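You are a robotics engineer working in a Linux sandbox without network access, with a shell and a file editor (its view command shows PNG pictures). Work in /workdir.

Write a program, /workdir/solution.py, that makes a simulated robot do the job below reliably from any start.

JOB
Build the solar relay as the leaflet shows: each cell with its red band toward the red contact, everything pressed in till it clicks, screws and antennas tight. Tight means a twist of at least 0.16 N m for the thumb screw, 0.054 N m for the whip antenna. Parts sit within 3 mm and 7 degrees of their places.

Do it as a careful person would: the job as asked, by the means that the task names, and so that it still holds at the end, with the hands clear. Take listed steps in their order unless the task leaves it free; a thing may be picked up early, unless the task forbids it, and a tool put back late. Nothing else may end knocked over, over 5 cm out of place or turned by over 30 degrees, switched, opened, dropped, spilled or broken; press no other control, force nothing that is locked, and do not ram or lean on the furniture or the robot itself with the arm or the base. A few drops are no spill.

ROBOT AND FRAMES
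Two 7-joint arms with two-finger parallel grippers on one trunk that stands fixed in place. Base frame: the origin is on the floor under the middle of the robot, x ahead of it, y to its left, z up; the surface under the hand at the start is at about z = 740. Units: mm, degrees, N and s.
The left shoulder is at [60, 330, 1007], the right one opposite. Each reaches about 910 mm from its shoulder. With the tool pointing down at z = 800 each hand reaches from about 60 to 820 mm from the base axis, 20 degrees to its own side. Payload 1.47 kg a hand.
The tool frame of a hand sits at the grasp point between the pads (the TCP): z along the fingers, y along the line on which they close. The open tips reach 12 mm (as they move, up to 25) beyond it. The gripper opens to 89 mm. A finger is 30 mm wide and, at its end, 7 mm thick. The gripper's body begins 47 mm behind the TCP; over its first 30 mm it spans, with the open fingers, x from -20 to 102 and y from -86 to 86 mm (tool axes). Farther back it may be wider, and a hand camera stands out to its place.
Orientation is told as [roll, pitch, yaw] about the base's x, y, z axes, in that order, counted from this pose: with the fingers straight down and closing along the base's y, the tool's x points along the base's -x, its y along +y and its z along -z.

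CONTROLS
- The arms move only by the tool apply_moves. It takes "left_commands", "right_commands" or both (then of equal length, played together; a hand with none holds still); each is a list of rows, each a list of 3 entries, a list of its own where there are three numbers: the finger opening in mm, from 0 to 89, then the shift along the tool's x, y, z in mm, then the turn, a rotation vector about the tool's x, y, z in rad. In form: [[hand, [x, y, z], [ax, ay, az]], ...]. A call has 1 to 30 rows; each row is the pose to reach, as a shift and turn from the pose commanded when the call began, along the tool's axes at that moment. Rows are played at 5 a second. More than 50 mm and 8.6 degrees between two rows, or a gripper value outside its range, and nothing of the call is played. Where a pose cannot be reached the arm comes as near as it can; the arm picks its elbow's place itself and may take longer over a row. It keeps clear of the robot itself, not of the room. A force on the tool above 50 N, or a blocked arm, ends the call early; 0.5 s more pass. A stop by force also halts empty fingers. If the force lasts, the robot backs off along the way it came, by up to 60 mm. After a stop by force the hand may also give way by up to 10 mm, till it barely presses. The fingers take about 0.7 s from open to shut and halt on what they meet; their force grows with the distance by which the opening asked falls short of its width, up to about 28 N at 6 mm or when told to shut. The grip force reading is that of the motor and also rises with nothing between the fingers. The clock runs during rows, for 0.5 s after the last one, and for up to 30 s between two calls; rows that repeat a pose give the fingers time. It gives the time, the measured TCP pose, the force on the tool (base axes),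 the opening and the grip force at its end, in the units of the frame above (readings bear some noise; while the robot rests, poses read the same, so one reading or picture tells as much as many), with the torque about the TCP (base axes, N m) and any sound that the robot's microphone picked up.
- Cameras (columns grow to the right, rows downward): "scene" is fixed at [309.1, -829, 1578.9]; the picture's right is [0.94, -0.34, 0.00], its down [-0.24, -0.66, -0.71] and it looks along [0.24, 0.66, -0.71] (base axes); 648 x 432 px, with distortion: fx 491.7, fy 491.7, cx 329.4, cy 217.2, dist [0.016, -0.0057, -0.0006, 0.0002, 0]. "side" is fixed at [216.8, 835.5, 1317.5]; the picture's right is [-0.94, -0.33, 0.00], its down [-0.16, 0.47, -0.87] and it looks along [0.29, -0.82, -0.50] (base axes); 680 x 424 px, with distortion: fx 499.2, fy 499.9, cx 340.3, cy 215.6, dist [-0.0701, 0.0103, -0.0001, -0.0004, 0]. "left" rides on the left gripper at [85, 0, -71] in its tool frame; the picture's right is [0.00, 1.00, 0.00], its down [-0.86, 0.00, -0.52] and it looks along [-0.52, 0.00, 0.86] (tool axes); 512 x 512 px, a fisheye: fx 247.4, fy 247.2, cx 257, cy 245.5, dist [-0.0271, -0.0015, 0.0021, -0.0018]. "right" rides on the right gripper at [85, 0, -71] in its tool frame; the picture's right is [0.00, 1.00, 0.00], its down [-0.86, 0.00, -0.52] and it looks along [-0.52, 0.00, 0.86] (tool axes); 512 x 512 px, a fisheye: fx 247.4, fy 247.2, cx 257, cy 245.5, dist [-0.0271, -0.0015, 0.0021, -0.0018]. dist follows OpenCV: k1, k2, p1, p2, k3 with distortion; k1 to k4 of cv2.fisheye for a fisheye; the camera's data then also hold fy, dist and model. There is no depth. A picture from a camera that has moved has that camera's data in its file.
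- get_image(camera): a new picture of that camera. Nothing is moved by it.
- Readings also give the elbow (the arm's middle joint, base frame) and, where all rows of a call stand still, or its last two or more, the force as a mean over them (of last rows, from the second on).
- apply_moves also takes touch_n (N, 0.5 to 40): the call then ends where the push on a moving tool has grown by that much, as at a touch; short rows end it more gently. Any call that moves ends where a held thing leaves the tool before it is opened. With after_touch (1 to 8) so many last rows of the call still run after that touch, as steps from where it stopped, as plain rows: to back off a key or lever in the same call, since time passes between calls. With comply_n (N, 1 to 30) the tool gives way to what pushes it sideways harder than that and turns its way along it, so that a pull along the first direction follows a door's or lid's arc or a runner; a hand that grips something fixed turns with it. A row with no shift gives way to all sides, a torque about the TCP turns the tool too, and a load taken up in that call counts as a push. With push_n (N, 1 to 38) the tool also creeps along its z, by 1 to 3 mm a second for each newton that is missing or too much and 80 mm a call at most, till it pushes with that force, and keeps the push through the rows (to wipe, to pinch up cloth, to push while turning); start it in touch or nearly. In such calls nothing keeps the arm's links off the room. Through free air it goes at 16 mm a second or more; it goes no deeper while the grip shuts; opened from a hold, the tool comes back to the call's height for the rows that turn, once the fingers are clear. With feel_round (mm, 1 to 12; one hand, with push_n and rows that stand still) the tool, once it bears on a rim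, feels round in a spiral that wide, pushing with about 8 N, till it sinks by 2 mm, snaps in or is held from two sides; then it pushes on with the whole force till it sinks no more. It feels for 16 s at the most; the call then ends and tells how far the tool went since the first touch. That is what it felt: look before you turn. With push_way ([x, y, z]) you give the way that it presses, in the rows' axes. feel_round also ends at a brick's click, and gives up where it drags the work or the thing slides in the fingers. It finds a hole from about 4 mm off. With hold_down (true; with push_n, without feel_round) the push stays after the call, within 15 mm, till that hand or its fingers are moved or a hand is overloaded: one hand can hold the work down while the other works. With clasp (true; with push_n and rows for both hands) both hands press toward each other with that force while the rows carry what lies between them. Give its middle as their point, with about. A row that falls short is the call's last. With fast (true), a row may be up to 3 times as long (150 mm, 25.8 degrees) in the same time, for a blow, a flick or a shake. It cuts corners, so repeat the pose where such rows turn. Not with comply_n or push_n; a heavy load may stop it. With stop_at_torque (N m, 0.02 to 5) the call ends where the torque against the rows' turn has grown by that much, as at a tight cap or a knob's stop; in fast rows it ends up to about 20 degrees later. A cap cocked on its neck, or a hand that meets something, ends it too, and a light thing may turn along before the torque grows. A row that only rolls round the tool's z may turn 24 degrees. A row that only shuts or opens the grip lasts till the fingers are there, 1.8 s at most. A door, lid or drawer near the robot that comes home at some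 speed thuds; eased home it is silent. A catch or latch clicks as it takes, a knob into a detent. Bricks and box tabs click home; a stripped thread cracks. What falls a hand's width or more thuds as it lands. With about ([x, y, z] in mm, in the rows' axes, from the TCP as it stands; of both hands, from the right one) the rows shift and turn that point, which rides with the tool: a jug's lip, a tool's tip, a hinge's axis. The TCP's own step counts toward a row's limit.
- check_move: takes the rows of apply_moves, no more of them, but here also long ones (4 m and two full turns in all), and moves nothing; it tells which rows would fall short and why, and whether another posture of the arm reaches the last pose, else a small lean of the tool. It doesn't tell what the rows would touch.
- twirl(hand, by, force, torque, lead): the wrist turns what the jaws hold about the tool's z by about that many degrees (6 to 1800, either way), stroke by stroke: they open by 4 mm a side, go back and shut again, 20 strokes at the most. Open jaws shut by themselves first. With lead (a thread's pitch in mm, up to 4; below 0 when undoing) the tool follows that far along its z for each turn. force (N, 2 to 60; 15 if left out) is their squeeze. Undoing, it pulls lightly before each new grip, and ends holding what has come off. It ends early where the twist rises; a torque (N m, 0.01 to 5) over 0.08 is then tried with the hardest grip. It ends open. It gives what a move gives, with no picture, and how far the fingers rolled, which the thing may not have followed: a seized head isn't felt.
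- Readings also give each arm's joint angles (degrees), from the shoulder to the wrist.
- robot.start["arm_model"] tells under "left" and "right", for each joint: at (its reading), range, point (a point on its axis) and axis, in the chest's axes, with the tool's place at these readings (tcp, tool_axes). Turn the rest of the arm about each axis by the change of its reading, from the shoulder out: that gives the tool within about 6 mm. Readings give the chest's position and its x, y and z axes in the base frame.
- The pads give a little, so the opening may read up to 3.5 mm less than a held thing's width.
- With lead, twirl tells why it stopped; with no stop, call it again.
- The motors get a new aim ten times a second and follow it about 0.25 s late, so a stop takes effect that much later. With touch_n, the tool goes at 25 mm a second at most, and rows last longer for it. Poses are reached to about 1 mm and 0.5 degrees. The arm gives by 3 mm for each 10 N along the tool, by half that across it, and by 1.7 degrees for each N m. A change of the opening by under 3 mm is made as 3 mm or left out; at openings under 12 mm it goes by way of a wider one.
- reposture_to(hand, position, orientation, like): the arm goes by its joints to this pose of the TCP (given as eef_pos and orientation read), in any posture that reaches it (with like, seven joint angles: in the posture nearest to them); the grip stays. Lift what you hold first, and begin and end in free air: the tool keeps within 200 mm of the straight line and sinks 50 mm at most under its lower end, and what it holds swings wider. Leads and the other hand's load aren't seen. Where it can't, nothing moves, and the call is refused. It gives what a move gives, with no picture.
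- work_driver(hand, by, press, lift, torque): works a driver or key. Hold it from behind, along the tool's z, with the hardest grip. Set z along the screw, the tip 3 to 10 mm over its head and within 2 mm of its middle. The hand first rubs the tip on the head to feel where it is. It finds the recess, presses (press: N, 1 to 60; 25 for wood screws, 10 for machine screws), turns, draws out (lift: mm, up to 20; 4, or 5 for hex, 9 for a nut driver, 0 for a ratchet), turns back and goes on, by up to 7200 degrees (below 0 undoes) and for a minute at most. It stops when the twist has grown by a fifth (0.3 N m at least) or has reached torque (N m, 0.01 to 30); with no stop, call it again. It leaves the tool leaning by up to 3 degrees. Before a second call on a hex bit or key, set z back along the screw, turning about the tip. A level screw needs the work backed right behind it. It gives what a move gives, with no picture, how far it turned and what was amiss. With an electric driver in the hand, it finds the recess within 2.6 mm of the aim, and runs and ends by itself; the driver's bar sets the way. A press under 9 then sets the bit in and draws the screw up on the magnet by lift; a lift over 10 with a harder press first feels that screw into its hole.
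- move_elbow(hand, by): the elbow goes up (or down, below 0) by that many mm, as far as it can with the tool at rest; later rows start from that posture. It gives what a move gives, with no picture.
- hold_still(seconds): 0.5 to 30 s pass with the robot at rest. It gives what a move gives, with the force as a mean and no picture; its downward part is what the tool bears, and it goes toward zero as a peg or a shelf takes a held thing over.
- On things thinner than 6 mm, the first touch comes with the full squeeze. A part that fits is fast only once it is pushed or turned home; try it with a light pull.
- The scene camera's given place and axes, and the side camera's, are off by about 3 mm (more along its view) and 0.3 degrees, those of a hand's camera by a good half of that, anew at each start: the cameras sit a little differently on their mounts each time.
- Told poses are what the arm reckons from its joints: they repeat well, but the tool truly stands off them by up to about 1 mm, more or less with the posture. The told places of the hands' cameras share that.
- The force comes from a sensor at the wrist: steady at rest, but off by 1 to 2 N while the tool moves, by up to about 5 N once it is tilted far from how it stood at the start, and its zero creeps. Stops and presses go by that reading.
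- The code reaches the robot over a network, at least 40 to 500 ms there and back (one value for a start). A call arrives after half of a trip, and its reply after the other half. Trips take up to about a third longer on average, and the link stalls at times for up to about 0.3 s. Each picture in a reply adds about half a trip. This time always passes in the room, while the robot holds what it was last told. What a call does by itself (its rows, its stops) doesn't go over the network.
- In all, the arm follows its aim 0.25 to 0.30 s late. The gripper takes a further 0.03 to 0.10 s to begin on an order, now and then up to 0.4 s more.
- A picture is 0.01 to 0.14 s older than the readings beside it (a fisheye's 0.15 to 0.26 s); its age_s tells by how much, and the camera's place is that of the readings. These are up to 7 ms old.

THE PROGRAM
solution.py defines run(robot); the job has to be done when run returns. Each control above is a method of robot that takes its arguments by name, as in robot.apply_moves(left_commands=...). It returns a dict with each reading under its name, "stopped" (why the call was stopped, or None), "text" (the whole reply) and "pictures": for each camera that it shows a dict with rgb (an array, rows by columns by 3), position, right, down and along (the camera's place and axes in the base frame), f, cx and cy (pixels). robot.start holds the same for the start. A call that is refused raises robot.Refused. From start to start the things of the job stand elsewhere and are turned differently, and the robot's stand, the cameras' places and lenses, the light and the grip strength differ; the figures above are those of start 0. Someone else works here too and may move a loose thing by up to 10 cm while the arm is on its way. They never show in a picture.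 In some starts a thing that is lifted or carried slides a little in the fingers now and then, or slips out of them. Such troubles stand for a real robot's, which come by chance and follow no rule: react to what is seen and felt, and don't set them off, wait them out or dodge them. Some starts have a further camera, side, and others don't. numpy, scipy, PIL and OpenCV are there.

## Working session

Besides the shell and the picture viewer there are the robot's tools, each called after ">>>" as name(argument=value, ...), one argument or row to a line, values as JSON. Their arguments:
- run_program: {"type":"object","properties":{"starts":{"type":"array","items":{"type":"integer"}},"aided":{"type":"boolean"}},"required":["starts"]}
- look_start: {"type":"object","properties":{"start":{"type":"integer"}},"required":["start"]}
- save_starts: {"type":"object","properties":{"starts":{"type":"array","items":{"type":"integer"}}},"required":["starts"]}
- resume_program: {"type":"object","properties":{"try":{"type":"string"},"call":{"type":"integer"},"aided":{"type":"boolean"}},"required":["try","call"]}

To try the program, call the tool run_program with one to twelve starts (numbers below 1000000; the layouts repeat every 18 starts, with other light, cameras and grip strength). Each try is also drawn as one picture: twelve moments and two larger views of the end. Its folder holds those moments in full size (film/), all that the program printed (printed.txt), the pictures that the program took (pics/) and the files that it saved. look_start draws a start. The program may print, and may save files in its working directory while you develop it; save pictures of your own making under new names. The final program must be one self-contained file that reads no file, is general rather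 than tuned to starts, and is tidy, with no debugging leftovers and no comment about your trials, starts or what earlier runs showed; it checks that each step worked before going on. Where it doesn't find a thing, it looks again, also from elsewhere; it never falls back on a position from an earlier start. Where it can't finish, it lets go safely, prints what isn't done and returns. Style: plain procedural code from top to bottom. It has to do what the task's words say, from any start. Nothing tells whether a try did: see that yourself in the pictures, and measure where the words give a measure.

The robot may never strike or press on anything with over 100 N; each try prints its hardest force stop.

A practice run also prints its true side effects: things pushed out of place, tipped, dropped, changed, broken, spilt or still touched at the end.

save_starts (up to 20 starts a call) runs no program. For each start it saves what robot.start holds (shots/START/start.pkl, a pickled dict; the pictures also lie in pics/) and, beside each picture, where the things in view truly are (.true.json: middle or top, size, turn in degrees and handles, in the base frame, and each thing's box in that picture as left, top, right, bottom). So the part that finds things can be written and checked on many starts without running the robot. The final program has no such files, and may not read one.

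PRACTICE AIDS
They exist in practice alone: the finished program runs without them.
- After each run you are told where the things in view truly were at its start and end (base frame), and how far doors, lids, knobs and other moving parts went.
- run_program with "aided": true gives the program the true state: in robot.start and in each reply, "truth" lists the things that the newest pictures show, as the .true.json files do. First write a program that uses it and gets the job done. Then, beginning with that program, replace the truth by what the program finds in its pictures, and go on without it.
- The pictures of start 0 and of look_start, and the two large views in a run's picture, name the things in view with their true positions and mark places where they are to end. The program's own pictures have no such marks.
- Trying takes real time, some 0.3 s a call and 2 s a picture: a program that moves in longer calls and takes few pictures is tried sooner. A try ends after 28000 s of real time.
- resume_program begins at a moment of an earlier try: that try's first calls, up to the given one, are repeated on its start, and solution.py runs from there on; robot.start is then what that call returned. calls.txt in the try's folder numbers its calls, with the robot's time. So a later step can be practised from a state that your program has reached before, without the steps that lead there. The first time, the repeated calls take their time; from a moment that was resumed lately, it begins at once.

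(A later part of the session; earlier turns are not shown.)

View /workdir/v/a.png

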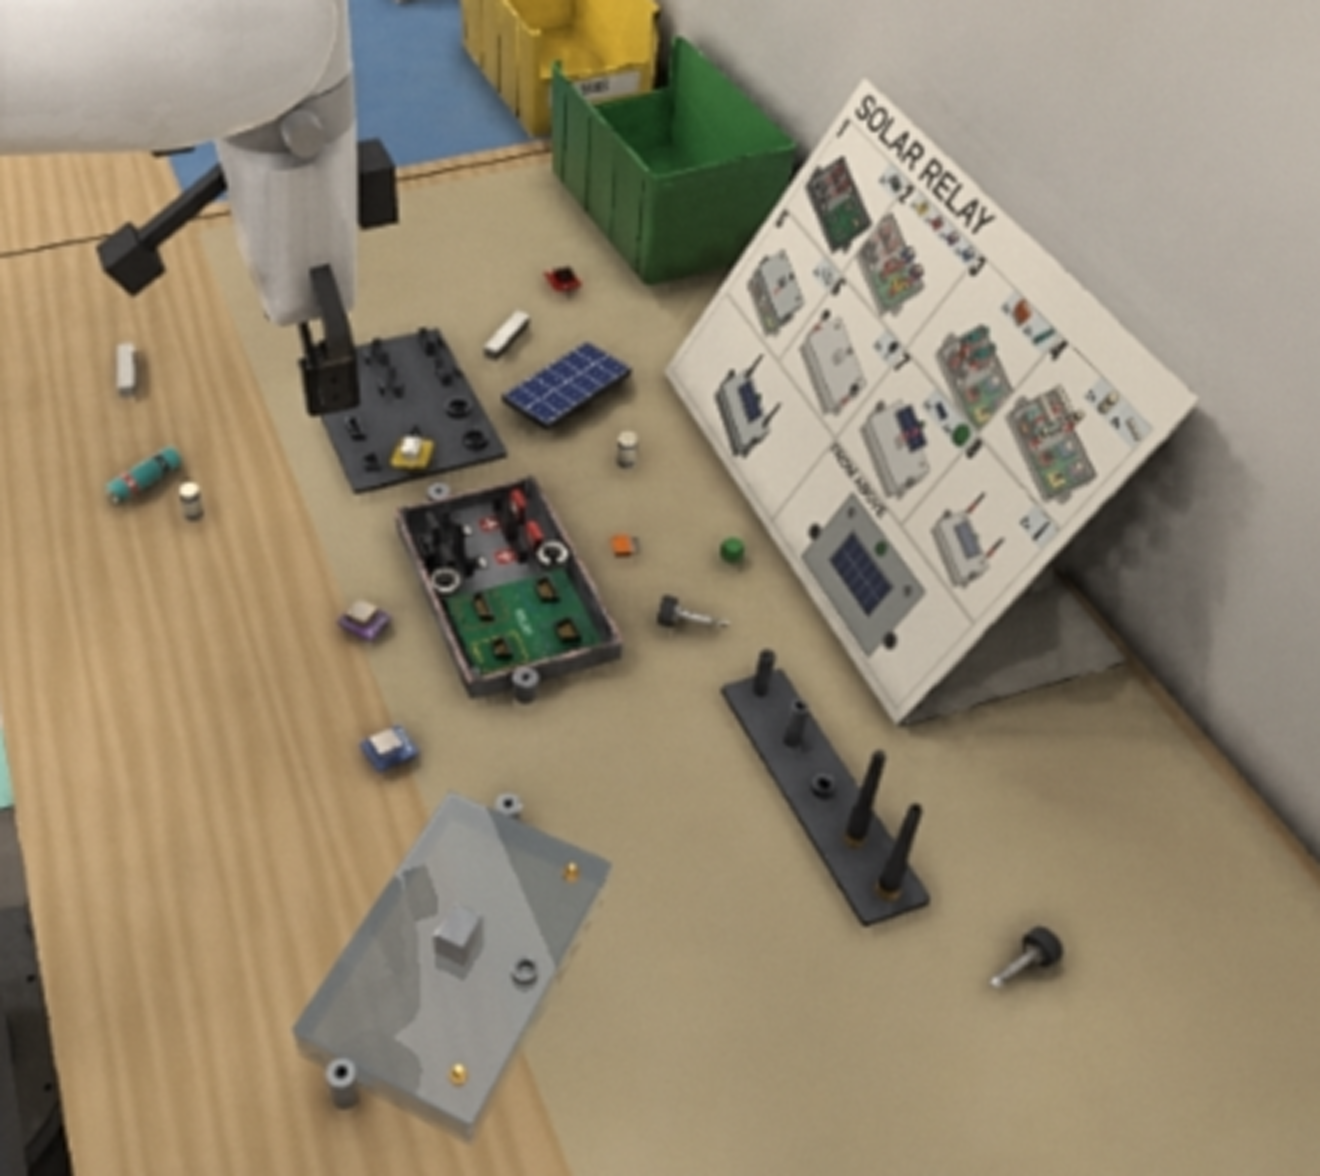

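View /workdir/v/b.png

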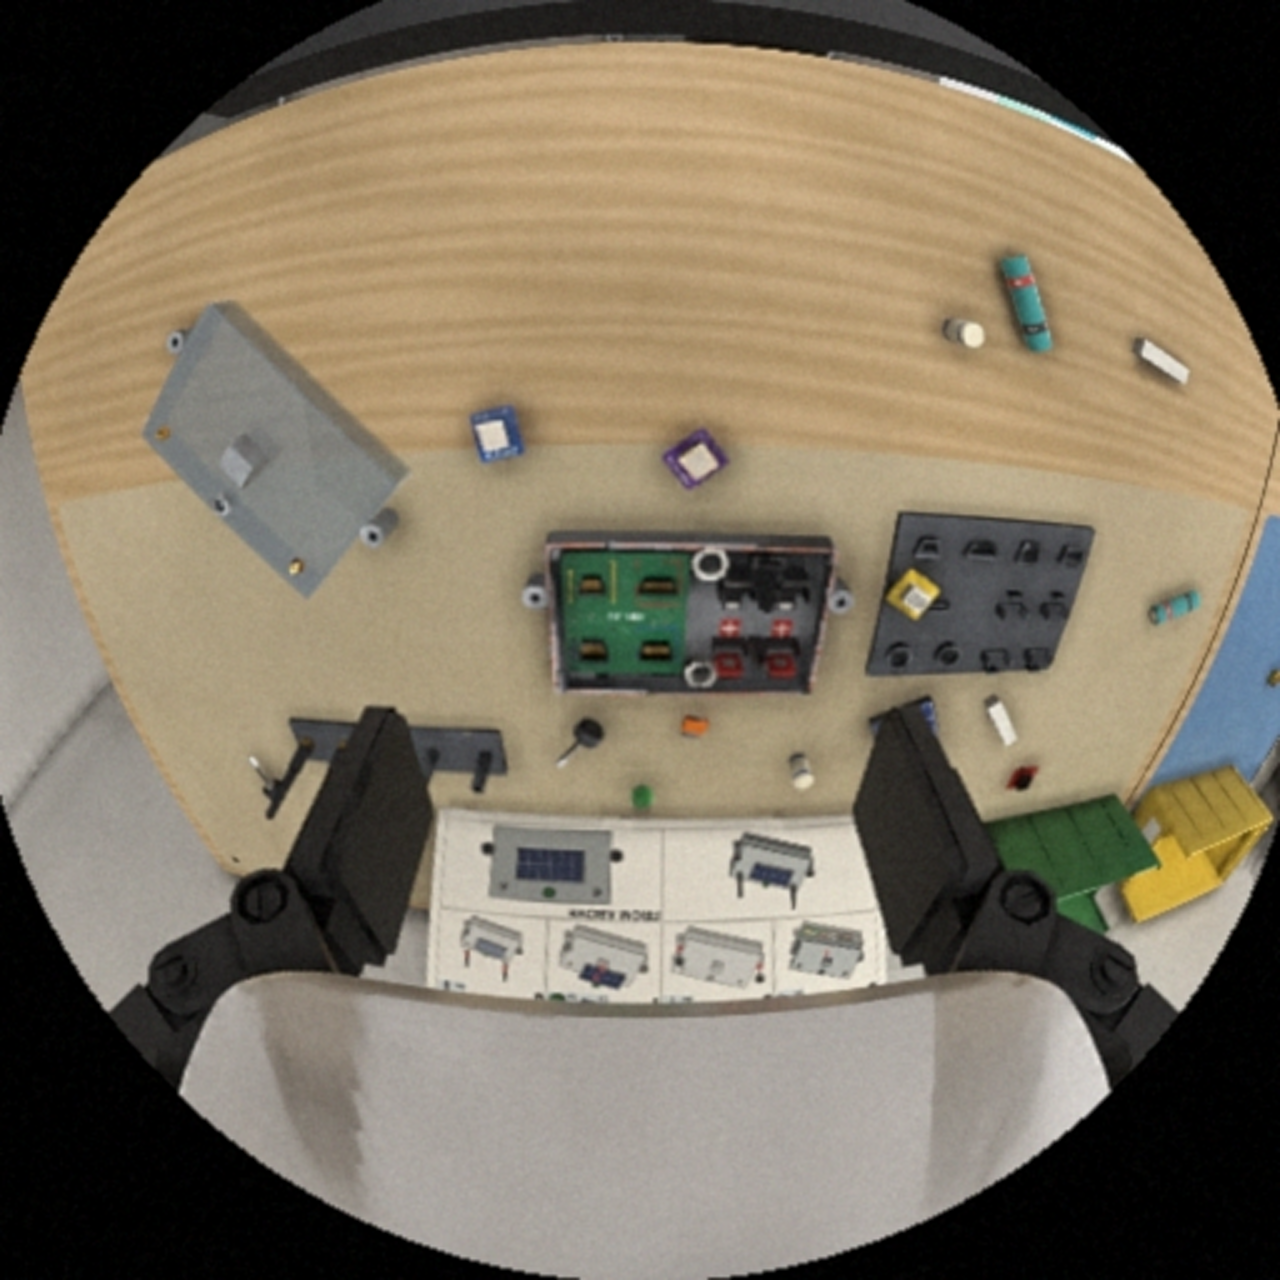

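View /workdir/v/c.png

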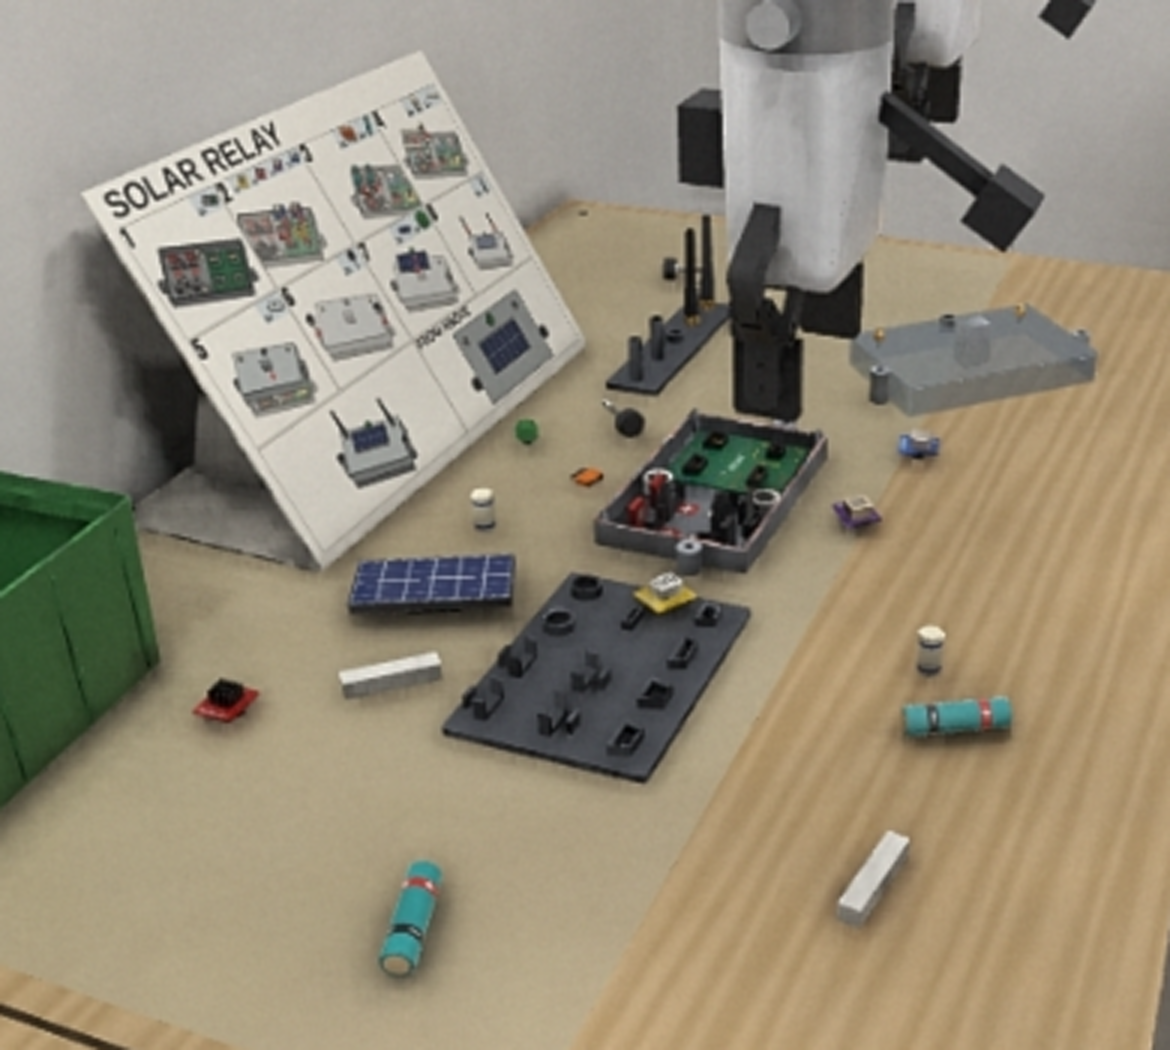

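```bash
cd /workdir; python3 -c "
import cv2,numpy as np
for k in range(2):
    ims=[cv2.imread(f'shots/{s}/pics/000_scene.png') for s in range(k*9,k*9+9)]
    print([i.shape for i in ims])
    ims=[cv2.resize(i,(648,432)) for i in ims]
    cv2.imwrite(f'v/m{k}.png',np.vstack([np.hstack(ims[i*3:i*3+3]) for i in range(3)]))
"
python3 -c "
import json,glob,numpy as np,collections
D=collections.defaultdict(list)
for s in range(18):
    seen={}
    for f in sorted(glob.glob(f'/workdir/shots/{s}/pics/*.true.json')):
        for t in json.load(open(f))['things']:
            seen[(t['name'],tuple(t['centre']))]=t
    for k,t in seen.items(): D[k[0]].append((s,*map(int,t['centre']),int(t['yaw']),t['tilt']))
for n,v in D.items(): print(n,' '.join(str(x).replace(' ','') for x in v))
"
```

```text
[(432, 648, 3), (432, 648, 3), (432, 648, 3), (432, 648, 3), (432, 648, 3), (432, 648, 3), (432, 648, 3), (432, 648, 3), (432, 648, 3)]
[(432, 648, 3), (432, 648, 3), (432, 648, 3), (432, 648, 3), (432, 648, 3), (432, 648, 3), (432, 648, 3), (432, 648, 3), (432, 648, 3)]
relay case (0,579,-105,758,-91,0) (1,429,-157,758,22,0) (2,627,-243,758,89,0) (3,448,-171,758,84,0) (4,479,-176,758,-42,0) (5,567,-179,758,-85,0) (6,608,-204,758,-88,0) (7,603,-202,758,-97,0) (8,660,-274,758,-178,0) (9,504,-182,758,179,0) (10,476,-280,758,-160,0) (11,532,-164,758,-8,0) (12,558,-170,758,-173,0) (13,613,-164,758,92,0) (14,516,-215,758,169,0) (15,582,-165,758,-90,0) (16,458,-69,758,168,0) (17,625,-308,758,175,0)
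drying capsule (0,726,-4,755,-20,0) (0,370,59,755,119,0) (1,668,-179,755,-58,0) (1,680,-50,755,-109,0) (2,753,-187,755,-87,0) (2,537,-305,755,-24,0) (3,653,-59,755,-178,0) (3,436,120,755,21,0) (4,767,258,755,39,0) (4,404,-24,755,135,0) (5,461,-111,755,-14,0) (5,716,276,755,146,0) (6,451,300,755,-11,0) (6,468,-180,755,155,0) (7,593,279,755,101,0) (7,683,58,755,57,0) (8,418,59,755,74,0) (8,515,-93,761,85,0) (9,650,-61,755,59,0) (9,706,-198,755,18,0) (10,597,-409,755,8,0) (10,557,-163,755,8,0) (11,702,-39,755,-9,0) (11,616,268,755,-102,0) (12,720,-99,755,-139,0) (12,725,-250,755,104,0) (13,628,227,755,54,0) (13,704,-320,755,-128,0) (14,582,-75,755,79,0) (14,696,-186,755,-93,0) (15,693,-226,755,-150,0) (15,467,-120,755,130,0) (16,480,145,748,-90,90) (16,457,46,755,175,0) (17,463,-342,755,3,0) (17,327,-120,755,66,0)
relay lid (0,442,-395,765,-138,0) (1,542,-390,765,85,0) (2,378,-448,765,78,0) (3,546,-462,765,-101,0) (4,582,-427,765,-90,0) (5,579,-484,765,-109,0) (6,515,-457,765,-79,0) (7,610,-522,765,87,0) (8,503,-550,765,-25,0) (9,408,-407,765,-74,0) (10,544,-538,765,-14,0) (11,538,-416,765,7,0) (12,543,-396,765,92,0) (13,397,-341,765,169,0) (14,501,-502,765,99,0) (15,474,-450,765,-136,0) (16,588,-378,765,-78,0) (17,516,-549,765,-8,0)
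radio module (0,448,-226,749,101,0) (1,427,123,749,-127,0) (2,613,161,749,-124,0) (3,704,-25,749,41,0) (4,577,8,755,-9,0) (5,742,-111,749,-104,0) (6,753,-16,749,112,0) (7,408,-198,749,15,0) (8,496,-183,752,-87,36) (9,689,184,749,56,0) (10,421,84,749,176,0) (11,423,-34,749,-125,0) (12,373,87,749,39,0) (13,600,-10,752,60,31) (14,783,229,749,52,0) (15,749,-26,749,62,0) (16,686,-164,749,39,0) (17,516,-187,749,-167,0)
position module (0,466,-105,749,38,0) (1,365,22,749,-108,0) (2,502,-403,749,-154,0) (3,371,57,749,86,0) (4,782,136,749,147,0) (5,438,-217,749,-15,0) (6,510,27,755,-177,0) (7,519,-45,755,-46,0) (8,728,149,749,79,0) (9,780,151,749,106,0) (10,363,-65,749,47,0) (11,432,40,749,-154,0) (12,793,350,749,78,0) (13,426,-128,749,-157,0) (14,692,263,749,53,0) (15,430,-38,749,-120,0) (16,702,-105,749,60,0) (17,494,114,749,-109,0)
charger module (0,771,250,750,-180,0) (1,557,254,750,-91,0) (2,754,82,750,-174,0) (3,667,-134,750,59,0) (4,692,211,750,-56,0) (5,721,-23,750,8,0) (6,639,233,750,-119,0) (7,496,264,750,-124,0) (8,735,-155,750,-91,0) (9,756,86,750,26,0) (10,620,165,750,-76,0) (11,621,-5,750,10,0) (12,673,216,750,4,0) (13,749,25,750,23,0) (14,479,-9,750,-13,0) (15,381,83,750,141,0) (16,382,55,750,-105,0) (17,752,-198,750,-39,0)
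sensor module (0,556,55,756,149,0) (1,509,232,750,172,0) (2,489,-175,750,68,0) (3,862,117,750,-52,0) (4,477,331,750,-38,0) (5,482,233,750,168,0) (6,617,-23,756,46,0) (7,709,-44,750,87,0) (8,581,-393,750,146,0) (9,605,290,750,-95,0) (10,644,-359,750,-118,0) (11,660,161,750,112,0) (12,731,279,750,94,0) (13,742,-87,750,-109,0) (14,555,241,750,-146,0) (15,402,-156,750,143,0) (16,414,124,750,-161,0) (17,391,-266,750,84,0)
lithium cell (0,568,369,749,-163,0) (0,341,111,749,117,0) (1,742,230,749,-176,0) (1,722,7,749,-84,0) (2,626,106,749,108,0) (2,463,127,749,-39,86) (3,599,261,749,-98,128) (3,683,330,749,-114,0) (4,713,-159,749,161,0) (4,700,124,749,-35,0) (5,435,82,749,11,0) (5,661,294,749,-19,0) (6,494,-95,749,162,0) (6,417,-245,749,-69,0) (7,766,132,749,-97,0) (7,325,119,749,120,0) (8,651,-19,749,62,0) (8,485,52,749,-94,0) (9,703,-40,749,-150,0) (9,575,220,753,-169,7) (10,735,-133,749,-112,0) (10,352,117,749,-17,0) (11,372,288,749,149,0) (11,693,56,749,78,0) (12,536,118,755,176,0) (12,540,328,749,158,0) (13,457,220,749,-180,0) (13,422,-43,749,136,0) (14,602,-18,754,25,12) (14,737,117,749,25,0) (15,486,43,753,-77,6) (15,709,21,749,91,0) (16,409,187,749,-61,0) (16,775,329,749,-4,0) (17,613,56,753,39,7) (17,693,116,749,-84,0)
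fuse (0,686,-97,743,-105,90) (1,589,-245,743,134,90) (2,544,-44,749,16,90) (3,434,-10,743,-180,90) (4,639,251,743,-13,90) (5,408,-109,743,54,90) (6,386,-142,743,-179,90) (7,702,160,743,-96,90) (8,434,-148,749,74,90) (9,436,-79,743,-81,90) (10,666,78,743,-21,90) (11,723,102,743,60,90) (12,490,300,743,-57,90) (13,570,296,743,72,90) (14,693,209,743,-173,90) (15,618,324,743,14,90) (16,691,-217,743,-31,90) (17,421,-39,743,135,90)
cell keeper (0,352,258,746,80,0) (0,690,188,746,-140,0) (1,428,-13,746,111,0) (1,631,-89,746,91,0) (2,402,32,746,-149,0) (2,386,124,746,155,0) (3,720,210,746,129,0) (3,730,24,746,4,0) (4,600,222,746,-84,0) (4,391,150,746,-81,0) (5,412,-28,746,-15,0) (5,691,171,746,-69,0) (6,414,157,746,-28,0) (6,407,-30,746,-150,0) (7,730,58,746,112,0) (7,618,208,746,73,0) (8,592,28,746,91,0) (8,511,184,746,-52,0) (9,545,-51,746,-174,0) (9,446,263,746,62,0) (10,522,157,746,-52,0) (10,441,180,746,-10,0) (11,674,394,746,82,0) (11,675,267,746,86,0) (12,352,-18,746,39,0) (12,438,257,746,94,0) (13,340,-16,746,64,0) (13,761,238,746,-123,0) (14,535,287,746,173,0) (14,348,133,746,-158,0) (15,338,-101,746,-94,0) (15,607,215,746,150,0) (16,515,275,746,-107,0) (16,793,174,746,98,0) (17,407,50,746,-118,0) (17,662,188,746,159,0)
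thumb screw (0,765,-518,751,-166,90) (0,699,-191,751,-37,90) (1,617,-625,751,-98,90) (1,697,-119,751,63,90) (2,867,-601,751,44,90) (2,747,-499,751,-62,68) (3,609,-112,751,-111,90) (3,572,-179,751,-20,90) (4,712,-321,751,12,90) (4,459,-350,751,22,90) (5,679,-133,751,175,90) (5,876,-494,751,34,90) (6,736,-225,751,-168,90) (6,720,-152,751,-169,90) (7,747,-268,751,89,90) (7,741,-339,757,-134,90) (8,710,-386,751,155,90) (8,796,-567,751,-96,90) (9,730,-272,751,20,90) (9,724,-577,751,-103,90) (10,660,-189,751,-117,90) (10,756,-243,751,116,90) (11,707,-213,751,-58,90) (11,631,-300,751,-97,90) (12,730,-12,751,75,90) (12,559,-574,751,9,90) (13,489,-214,751,-32,90) (13,806,-456,751,42,90) (14,747,-177,751,58,90) (14,667,-96,751,-10,90) (15,802,-392,751,35,90) (15,743,-94,751,-118,90) (16,557,-203,751,-1,90) (16,390,-219,751,153,90) (17,746,-443,751,-26,90) (17,565,-769,751,58,90)
vent cap (0,758,-137,749,-108,0) (1,654,-570,749,159,0) (2,548,-550,749,12,0) (3,728,-529,749,51,0) (4,889,-557,749,109,0) (5,743,-193,749,117,0) (6,848,-476,749,146,0) (7,413,-400,749,9,0) (8,662,-456,749,-103,0) (9,643,-284,749,86,0) (10,677,-289,749,-4,0) (11,693,-134,749,-146,0) (12,760,-365,749,-35,0) (13,729,-247,749,10,0) (14,724,-231,749,-89,0) (15,745,-274,749,66,0) (16,740,-257,749,17,0) (17,575,-407,749,-22,0)
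```

View /workdir/v/m0.png

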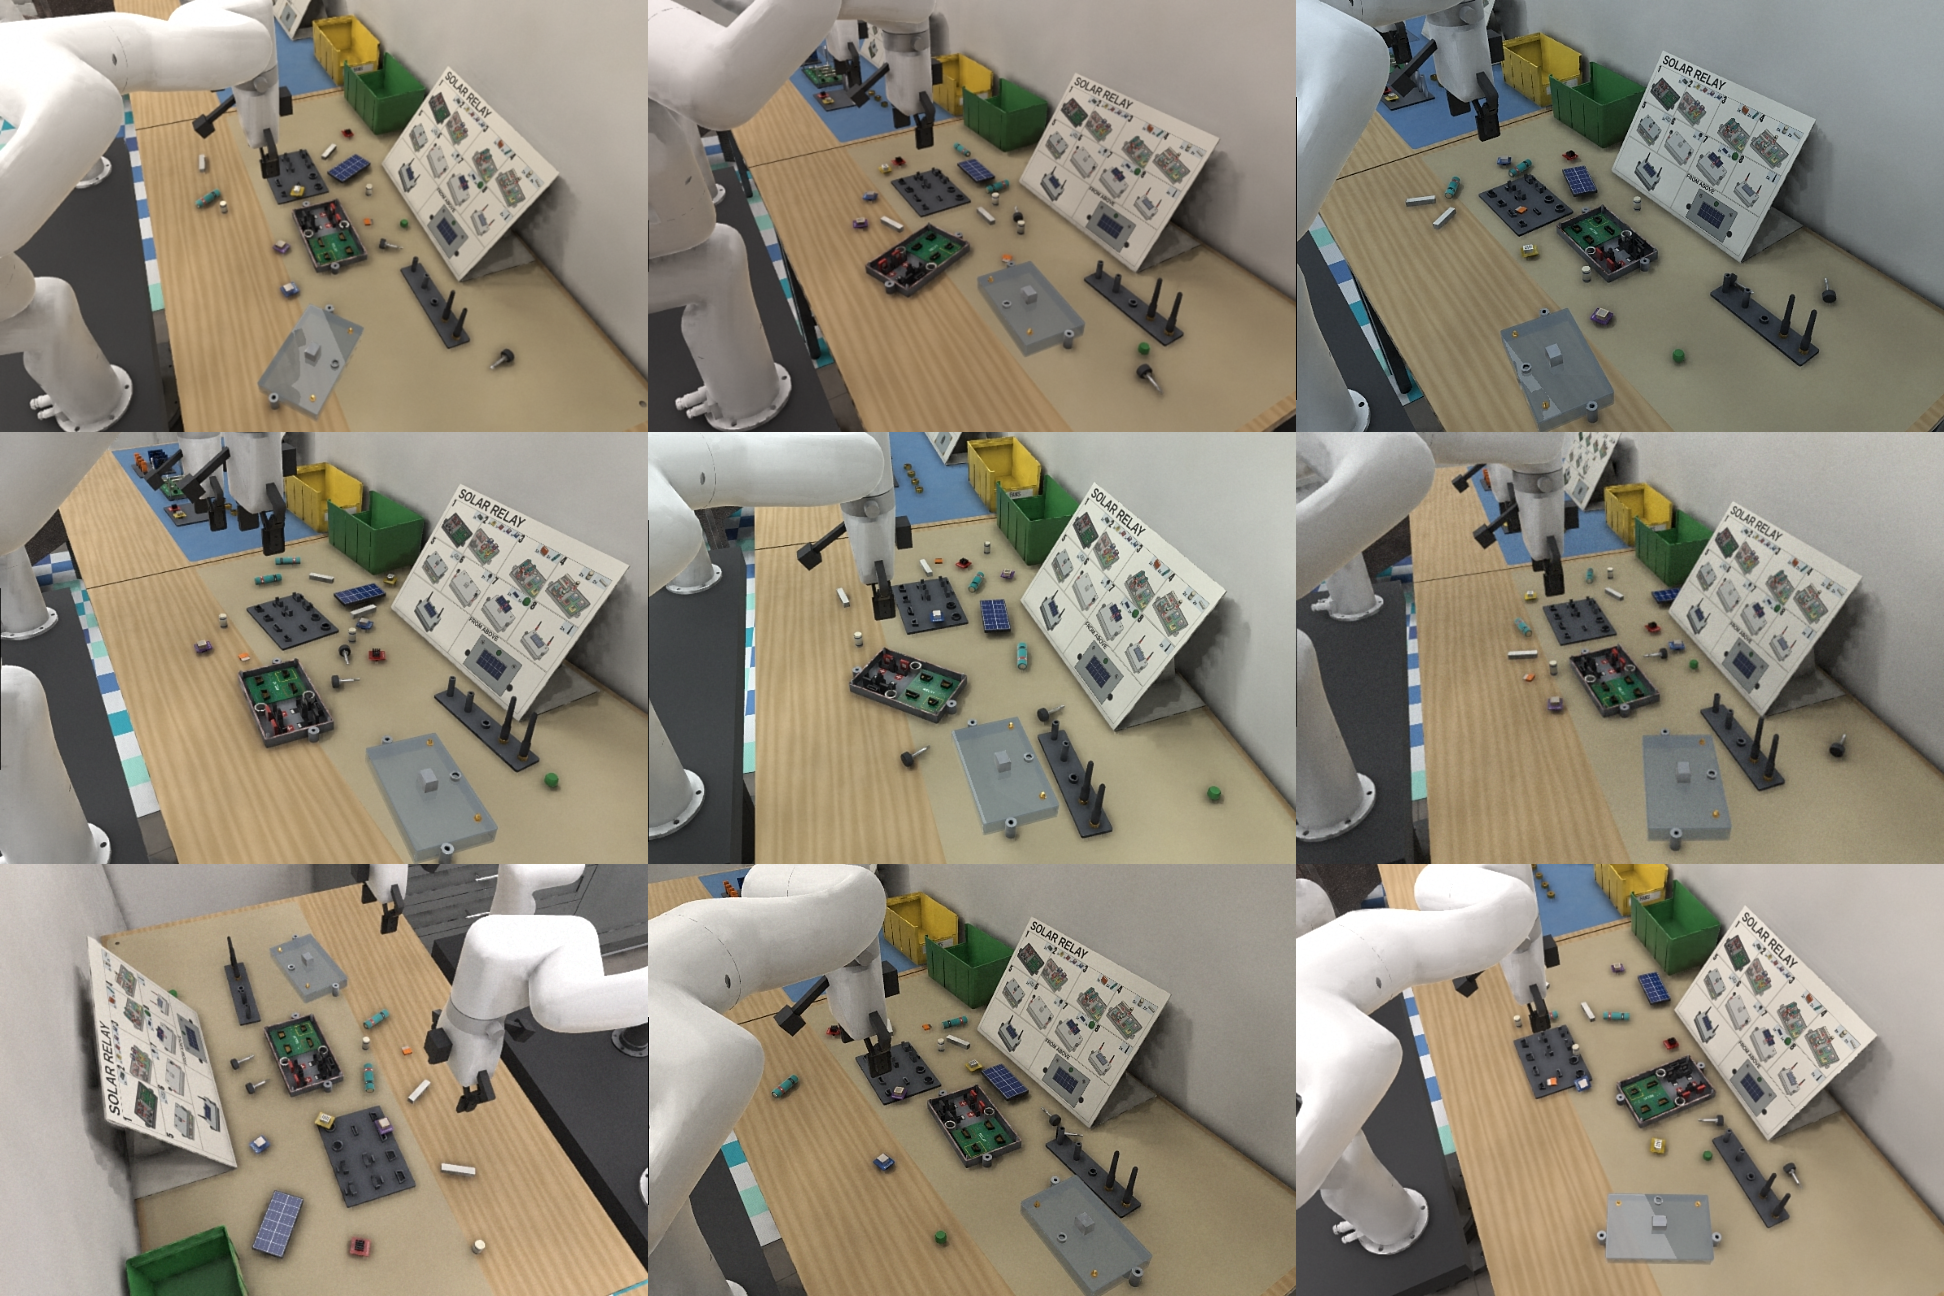

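View /workdir/v/m1.png

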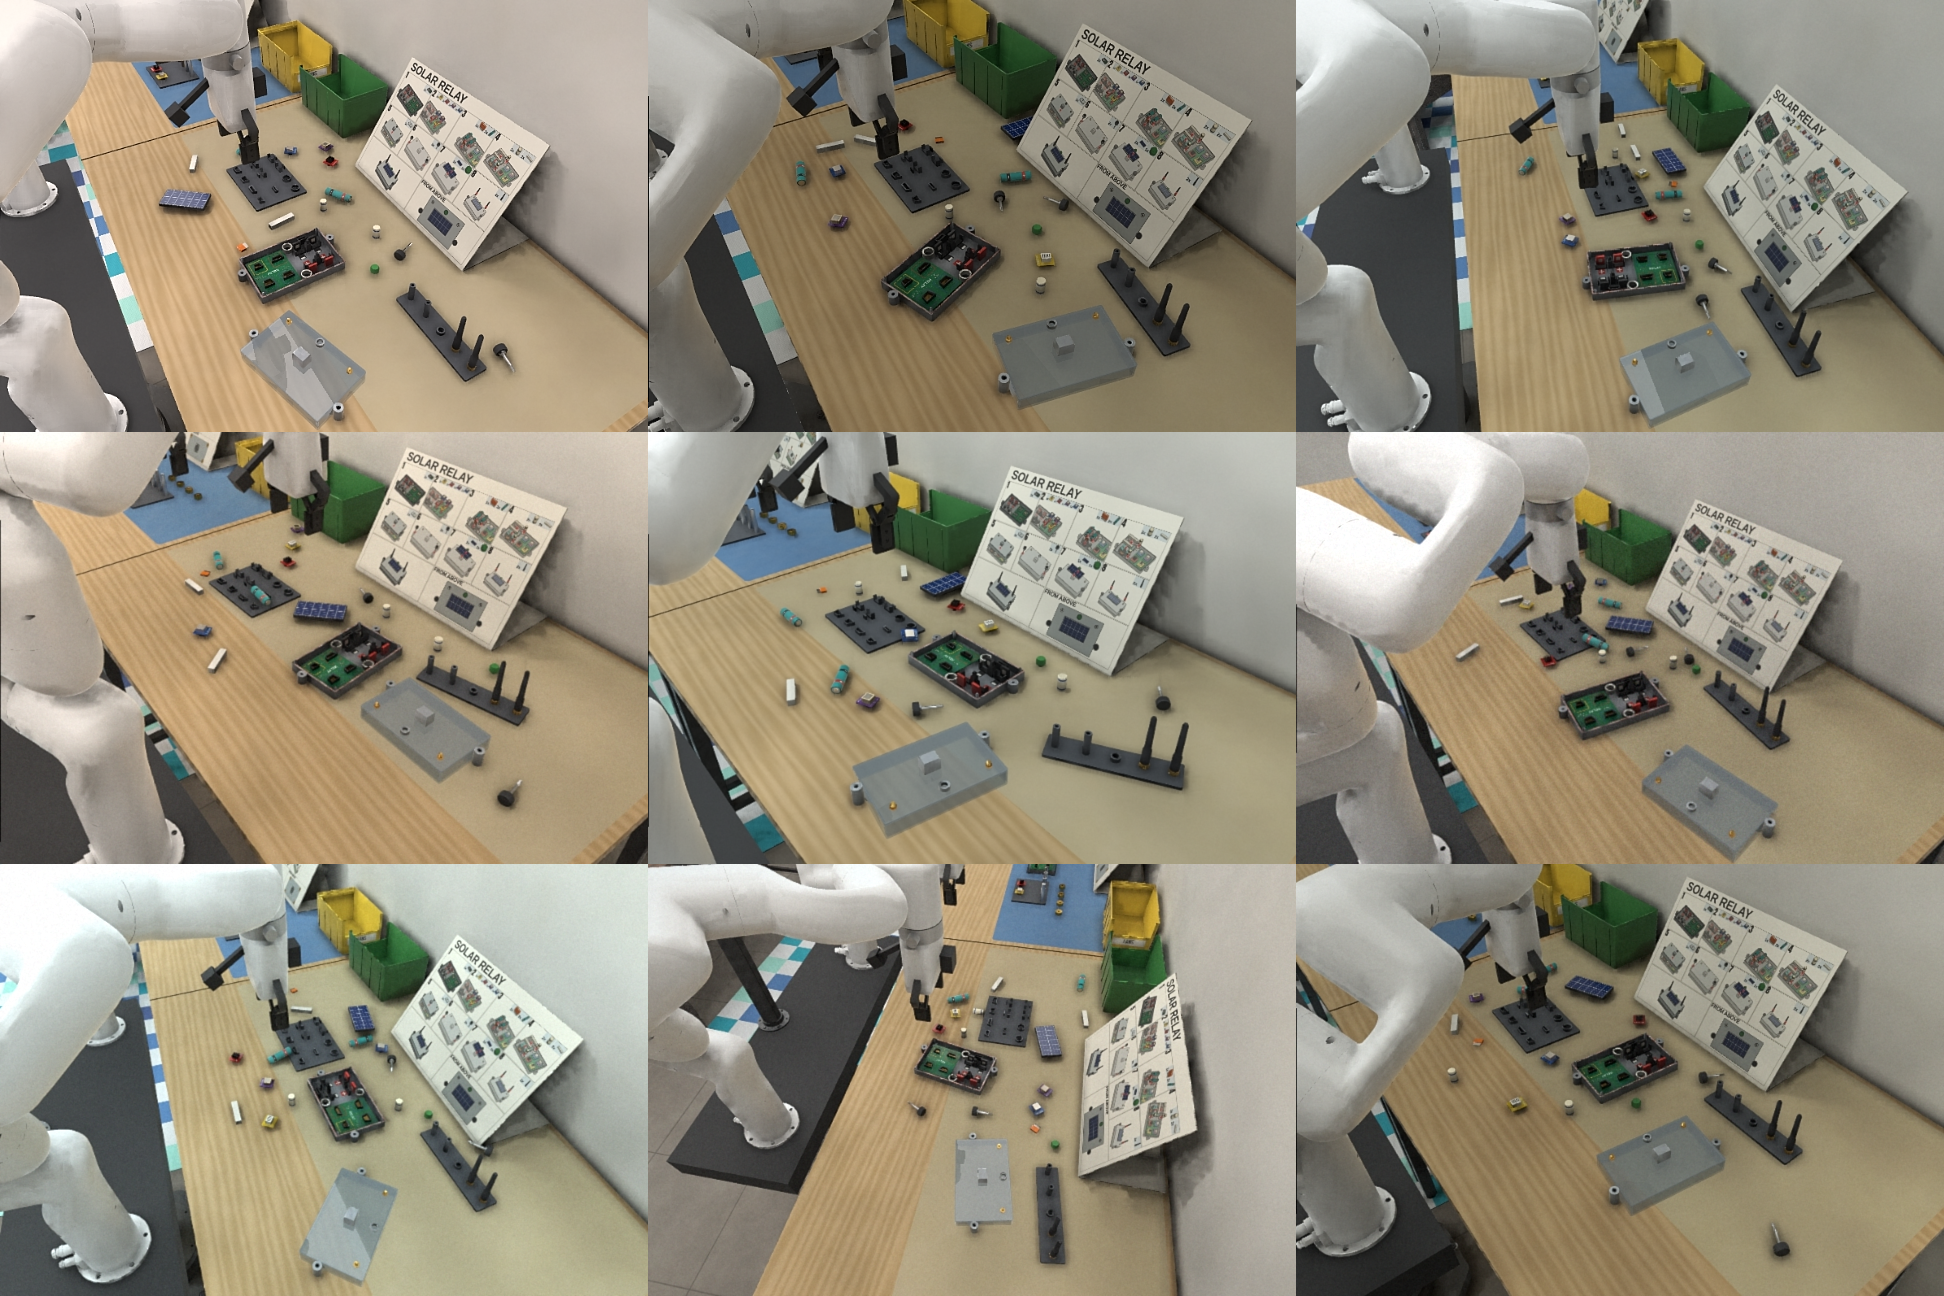

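```bash
cd /workdir; cat > base.py <<'E'
import math, time, pickle
import numpy as np, cv2
from scipy.spatial.transform import Rotation as Rot
R0=np.diag([-1.,1,-1])
def ori(r,p,y): return Rot.from_euler('xyz',[r,p,y],degrees=True).as_matrix()@R0
S={}
def note(r):
    S['r']=r
    return r
def pose(h):
    r=S['r']; return np.array(r[h+'_eef_pos'],float), ori(*r[h+'_orientation'])
def init(robot):
    S['robot']=robot; S['r']=robot.start
    for h in ('left','right'):
        S[h]=pose(h); S[h+'g']=robot.start[h+'_opening']
def go(h,p,R=None,g=None,step=45,**kw):
    p0,Ra=S[h]; p=np.array(p,float)
    if R is None: R=Ra
    if g is None: g=S[h+'g']
    rv=Rot.from_matrix(Ra.T@R).as_rotvec()
    n=max(1,math.ceil(np.linalg.norm(p-p0)/step),math.ceil(np.degrees(np.linalg.norm(rv))/8))
    k=0
    while k<n:
        m=min(30,n-k); pa,Rb=S[h]; rows=[]
        for i in range(k+1,k+m+1):
            pi=p0+(p-p0)*i/n; Ri=Ra@Rot.from_rotvec(rv*i/n).as_matrix()
            rows.append([float(g),(Rb.T@(pi-pa)).tolist(),Rot.from_matrix(Rb.T@Ri).as_rotvec().tolist()])
        r=note(S['robot'].apply_moves(**{h+'_commands':rows},**kw))
        S[h]=(pi,Ri); S[h+'g']=g; k+=m
        if r['stopped']:
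            print('STOP',r['stopped']); S[h]=pose(h); break
    return r
E
cat > ex.py <<'E'
def run(robot):
    init(robot)
    t=time.time()
    r=go('right',[560,-130,1000],ori(0,-25,0))
    print(time.time()-t, r.keys(), r['text'], r['pictures'].keys())
    r=robot.get_image(camera='right'); print(r['text'])
    for y in (-170,-90,-10,70):
        r=go('right',[750,y,930],ori(0,-20,0)); print(r['text'][:200])
        r=robot.get_image(camera='right')
    print(time.time()-t)
    print(robot.check_move(right_commands=[[80,[-300,0,0],[0,0,0]],[80,[0,0,0],[0,0,3]]]))
E
cat base.py ex.py > solution.py
```

```text
(no output)
```

>>> run_program(
  starts=[0],
  aided=true,
)

```text
start 0: the program ran to its end; ended at 14 s after 11 calls; force stops 0; side effects: none; picture: runs/003_start0/film.png
truly, at the start (base frame, mm): relay case middle [579.0, -105.0, 758.0], turned -91.0 degrees; drying capsule middle [726.0, -4.0, 755.0], turned -20.0 degrees; drying capsule middle [370.0, 59.0, 755.0], turned 119.0 degrees; relay lid middle [442.0, -395.0, 765.0], turned -138.0 degrees; radio module middle [448.0, -226.0, 749.0], turned 101.0 degrees; position module middle [466.0, -105.0, 749.0], turned 38.0 degrees; charger module middle [771.0, 250.0, 750.0], turned -180.0 degrees; sensor module middle [556.0, 55.0, 756.0], turned 149.0 degrees; lithium cell middle [568.0, 369.0, 749.0], turned -163.0 degrees; lithium cell middle [341.0, 111.0, 749.0], turned 117.0 degrees; fuse middle [686.0, -97.0, 743.0], turned -105.0 degrees; cell keeper middle [352.0, 258.0, 746.0], turned 80.0 degrees; cell keeper middle [690.0, 188.0, 746.0], turned -140.0 degrees; thumb screw middle [765.0, -518.0, 751.0], turned -166.0 degrees; thumb screw middle [699.0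, -191.0, 751.0], turned -37.0 degrees; vent cap middle [758.0, -137.0, 749.0], turned -108.0 degrees
truly, at the end (base frame, mm): relay case middle [579.0, -105.0, 758.0], turned -91.0 degrees; drying capsule middle [726.0, -4.0, 755.0], turned -20.0 degrees; drying capsule middle [370.0, 59.0, 755.0], turned 119.0 degrees; relay lid middle [442.0, -395.0, 765.0], turned -138.0 degrees; radio module middle [448.0, -226.0, 749.0], turned 101.0 degrees; position module middle [466.0, -105.0, 749.0], turned 38.0 degrees; charger module middle [771.0, 250.0, 750.0], turned -180.0 degrees; sensor module middle [556.0, 55.0, 756.0], turned 149.0 degrees; lithium cell middle [568.0, 369.0, 749.0], turned -163.0 degrees; lithium cell middle [341.0, 111.0, 749.0], turned 117.0 degrees; fuse middle [686.0, -97.0, 743.0], turned -105.0 degrees; cell keeper middle [352.0, 258.0, 746.0], turned 80.0 degrees; cell keeper middle [690.0, 188.0, 746.0], turned -140.0 degrees; thumb screw middle [765.0, -518.0, 751.0], turned -166.0 degrees; thumb screw middle [699.0, -191.0, 751.0], turned -37.0 degrees; vent cap middle [758.0, -137.0, 749.0], turned -108.0 degrees
re of the arm reaches the last pose)', 'right hand would fall short': 'row 1, 2 (row 1: the arm is stretched; short by 300.0 mm and 0.0 degrees; another posture of the arm reaches the last pose)', 'truth': [{'name': 'relay case', 'centre': [579.0, -105.0, 758.0], 'size': [223.0, 120.0, 36.0], 'yaw': -91.0, 'tilt': 0, 'foot_top_z': [740.0, 776.0]}, {'name': 'drying capsule', 'centre': [726.0, -4.0, 755.0], 'size': [16.0, 16.0, 30.0], 'yaw': -20.0, 'tilt': 0, 'foot_top_z': [740.0, 770.0]}, {'name': 'drying capsule', 'centre': [370.0, 59.0, 755.0], 'size': [16.0, 16.0, 30.0], 'yaw': 119.0, 'tilt': 0, 'foot_top_z': [740.0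, 770.0]}, {'name': 'relay lid', 'centre': [442.0, -395.0, 765.0], 'size': [222.0, 120.0, 50.0], 'yaw': -138.0, 'tilt': 0, 'foot_top_z': [740.0, 790.0]}, {'name': 'radio module', 'centre': [448.0, -226.0, 749.0], 'size': [28.0, 32.0, 19.0], 'yaw': 101.0, 'tilt': 0, 'foot_top_z': [740.0, 759.0]}, {'name': 'position module', 'centre': [466.0, -105.0, 749.0], 'size': [28.0, 32.0, 19.0], 'yaw': 38.0, 'tilt': 0, 'foot_top_z': [740.0, 759.0]}, {'name': 'charger module', 'centre': [771.0, 250.0, 750.0], 'size': [28.0, 32.0, 20.0], 'yaw': -180.0, 'tilt': 0, 'foot_top_z': [740.0, 760.0]}, {'name': 'sensor module', 'centre': [556.0, 55.0, 756.0], 'size': [28.0, 32.0, 20.0], 'yaw': 149.0, 'tilt': 0, 'foot_top_z': [746.0, 766.0]}, {'name': 'lithium cell', 'centre': [568.0, 369.0, 749.0], 'size': [18.0, 65.0, 18.0], 'yaw': -163.0, 'tilt': 0, 'foot_top_z': [740.0, 758.0]}, {'name': 'lithium cell', 'centre': [341.0, 111.0, 749.0], 'size': [18.0, 65.0, 18.0], 'yaw': 117.0, 'tilt': 0, 'foot_top_z': [740.0, 758.0]}, {'name': 'fuse', 'centre': [686.0, -97.0, 743.0], 'size': [19.0, 6.0, 20.0], 'yaw': -105.0, 'tilt': 90, 'foot_top_z': [740.0, 746.0]}, {'name': 'cell keeper', 'centre': [352.0, 258.0, 746.0], 'size': [62.0, 13.0, 12.0], 'yaw': 80.0, 'tilt': 0, 'foot_top_z': [740.0, 752.0]}, {'name': 'cell keeper', 'centre': [690.0, 188.0, 746.0], 'size': [62.0, 13.0, 12.0], 'yaw': -140.0, 'tilt': 0, 'foot_top_z': [740.0, 752.0]}, {'name': 'thumb screw', 'centre': [765.0, -518.0, 751.0], 'size': [23.0, 23.0, 52.0], 'yaw': -166.0, 'tilt': 90, 'foot_top_z': [740.0, 763.0]}, {'name': 'thumb screw', 'centre': [699.0, -191.0, 751.0], 'size': [23.0, 23.0, 52.0], 'yaw': -37.0, 'tilt': 90, 'foot_top_z': [740.0, 763.0]}, {'name': 'vent cap', 'centre': [758.0, -137.0, 749.0], 'size': [19.0, 19.0, 18.0],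 'yaw': -108.0, 'tilt': 0, 'foot_top_z': [740.0, 758.0]}], 'pictures': {}}
```

```bash
cd /workdir/runs/003_start0; ls . pics film; cut -c1-1500 printed.txt; cat calls.txt | cut -c1-200
```

```text
.:
calls.txt
film
film.png
pics
printed.txt
solution.py

film:
00_0s.png
01_0s.png
02_5s.png
03_5s.png
04_5s.png
05_5s.png
06_10s.png
07_10s.png
08_10s.png
09_10s.png
10_14s.png
11_14s.png

pics:
000_left.json
000_left.png
000_right.json
000_right.png
000_scene.json
000_scene.png
000_side.json
000_side.png
002_right.json
002_right.png
004_right.json
004_right.png
007_right.json
007_right.png
009_right.json
009_right.png
012_right.json
012_right.png
0.8442590236663818 dict_keys(['stopped', 'text', 'time', 'left_eef_pos', 'left_orientation', 'left_force', 'left_torque', 'left_opening', 'left_gripper_force', 'left_joint angles', 'left_elbow', 'right_eef_pos', 'right_orientation', 'right_force', 'right_torque', 'right_opening', 'right_gripper_force', 'right_joint angles', 'right_elbow', "right joints allow a turn about the tool's z of", 'chest position', 'chest axes', 'truth', 'pictures']) time: 1.7
left_eef_pos: [414.6, 204.3, 1021.4]
left_orientation: [0.0, 0.0, -0.1]
left_force: [0.0, 0.0, 0.1]
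left_torque: [0.01, 0.01, 0.0]
left_opening: 88.8
left_gripper_force: 0.0
left_joint angles: [38.0, -20.6, -16.0, 127.6, -5.8, 72.3, -155.3]
left_elbow: [25.3, 375.9, 1299.0]
right_eef_pos: [559.7, -129.7, 1000.4]
right_orientation: [0.0, -24.7, -0.1]
right_force: [-0.1, -0.2, 0.3]
right_torque: [0.03, -0.02, 0.0]
right_opening: 88.8
right_gripper_force: 0.1
right_joint angles: [79.0, -4.4, -53.4, 122.2, -21.8, 39.7, -140.6]
right_elbow: [103.1, -329.9, 1301.9]
right joints allow a turn about the tool's z of: [310.0, -60.0]
chest position: [-0.0, 0.1, 1007.0]
chest axes: [[1.0, 0.0, 0.0001], [0.0, 1.0, 0.0], [-0.0001, 0.0, 1.0]] dict_keys([])
taken
time: 4.6
left_eef_pos: [414.7, 204.6, 1021.3]
left_orientation: [0.0, 0.0, -0.1]
left_force: [-0.1, -0.1, 0.1]
left_torque: [0.01, 0.0, 0.01]
left_opening: 88.8
left_gripper_force: 0.0
left_joint ang
time: 6.7
left_eef_pos: [414.7, 204.6, 1021.4]
left_orientation: [0.0, 0.0, -0.1]
left_force: [-0.2, -0.3, 0.1]
left_torque: [0.03, -0.03, 0.0]
left_opening: 88.8
left_gripper_force: 0.0
left_joint an
time: 9.8
left_eef_pos: [414.7, 204.3, 1021.4]
left_orientation: [0.0, 0.0, -0.1]
left_force: [0.0, -0.2, 0.0]
left_torque: [0.02, 0.01, 0.01]
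left_opening: 88.8
left_gripper_force: 0.0
left_joint ang
time: 12.7
left_eef_pos: [414.7, 204.4, 1021.4]
left_orientation: [0.0, 0.0, -0.1]
left_force: [-0.1, -0.1, 0.1]
left_torque: [0.01, 0.0, 0.01]
left_opening: 88.8
left_gripper_force: 0.0
left_joint an
8.30220341682434
{'stopped': None, 'text': 'right hand would fall short: row 1, 2 (row 1: the arm is stretched; short by 300.0 mm and 0.0 degrees; another posture of the arm reaches the last pose)', 'right hand would fall short': 'row 1, 2 (row 1: the arm is stretched; short by 300.0 mm and 0.0 degrees; another posture of the arm reaches the last pose)', 'truth': [{'name': 'relay case', 'centre': [579.0, -105.0, 758.0], 'size': [223.0, 120.0, 36.0], 'yaw': -91.0, 'tilt': 0, 'foot_top_z': [740.0, 776.0]}, {'name': 'drying capsule', 'centre': [726.0, -4.0, 755.0], 'size': [16.0, 16.0, 30.0], 'yaw': -20.0, 'tilt': 0, 'foot_top_z': [740.0, 770.0]}, {'name': 'drying capsule', 'centre': [370.0, 59.0, 755.0], 'size': [16.0, 16.0, 30.0], 'yaw': 119.0, 'tilt': 0, 'foot_top_z': [740.0, 770.0]}, {'name': 'relay lid', 'centre': [442.0, -395.0, 765.0], 'size': [222.0, 120.0, 50.0], 'yaw': -138.0, 'tilt': 0, 'foot_top_z': [740.0, 790.0]}, {'name': 'radio module', 'centre': [448.0, -226.0, 749.0], 'size': [28.0, 32.0, 19.0], 'yaw': 101.0, 'tilt': 0, 'foot_top_z': [740.0, 759.0]}, {'name': 'position module', 'centre': [466.0, -105.0, 749.0], 'size': [28.0, 32.0, 19.0], 'yaw': 38.0, 'tilt': 0, 'foot_top_z': [740.0, 759.0]}, {'name': 'charger module', 'centre': [771.0, 250.0, 750.0], 'size': [28.0, 32.0, 20.0], 'yaw': -180.0, 'tilt': 0, 'foot_top_z': [740.0, 760.0]}, {'name': 'sensor module', 'centre': [556.0, 55.0, 756.0], 'size': [28.0, 32.0, 20.0], 'yaw': 149.0, 'tilt': 0, 'foot_top_z': [746.0, 766.0]}, {'n
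1 1.7 s apply_moves
2 2.2 s get_image
3 4.6 s apply_moves
4 5.1 s get_image
5 6.7 s apply_moves
6 7.2 s get_image
7 9.8 s apply_moves
8 10.2 s get_image
9 12.7 s apply_moves
10 13.2 s get_image
11 13.9 s check_move
```

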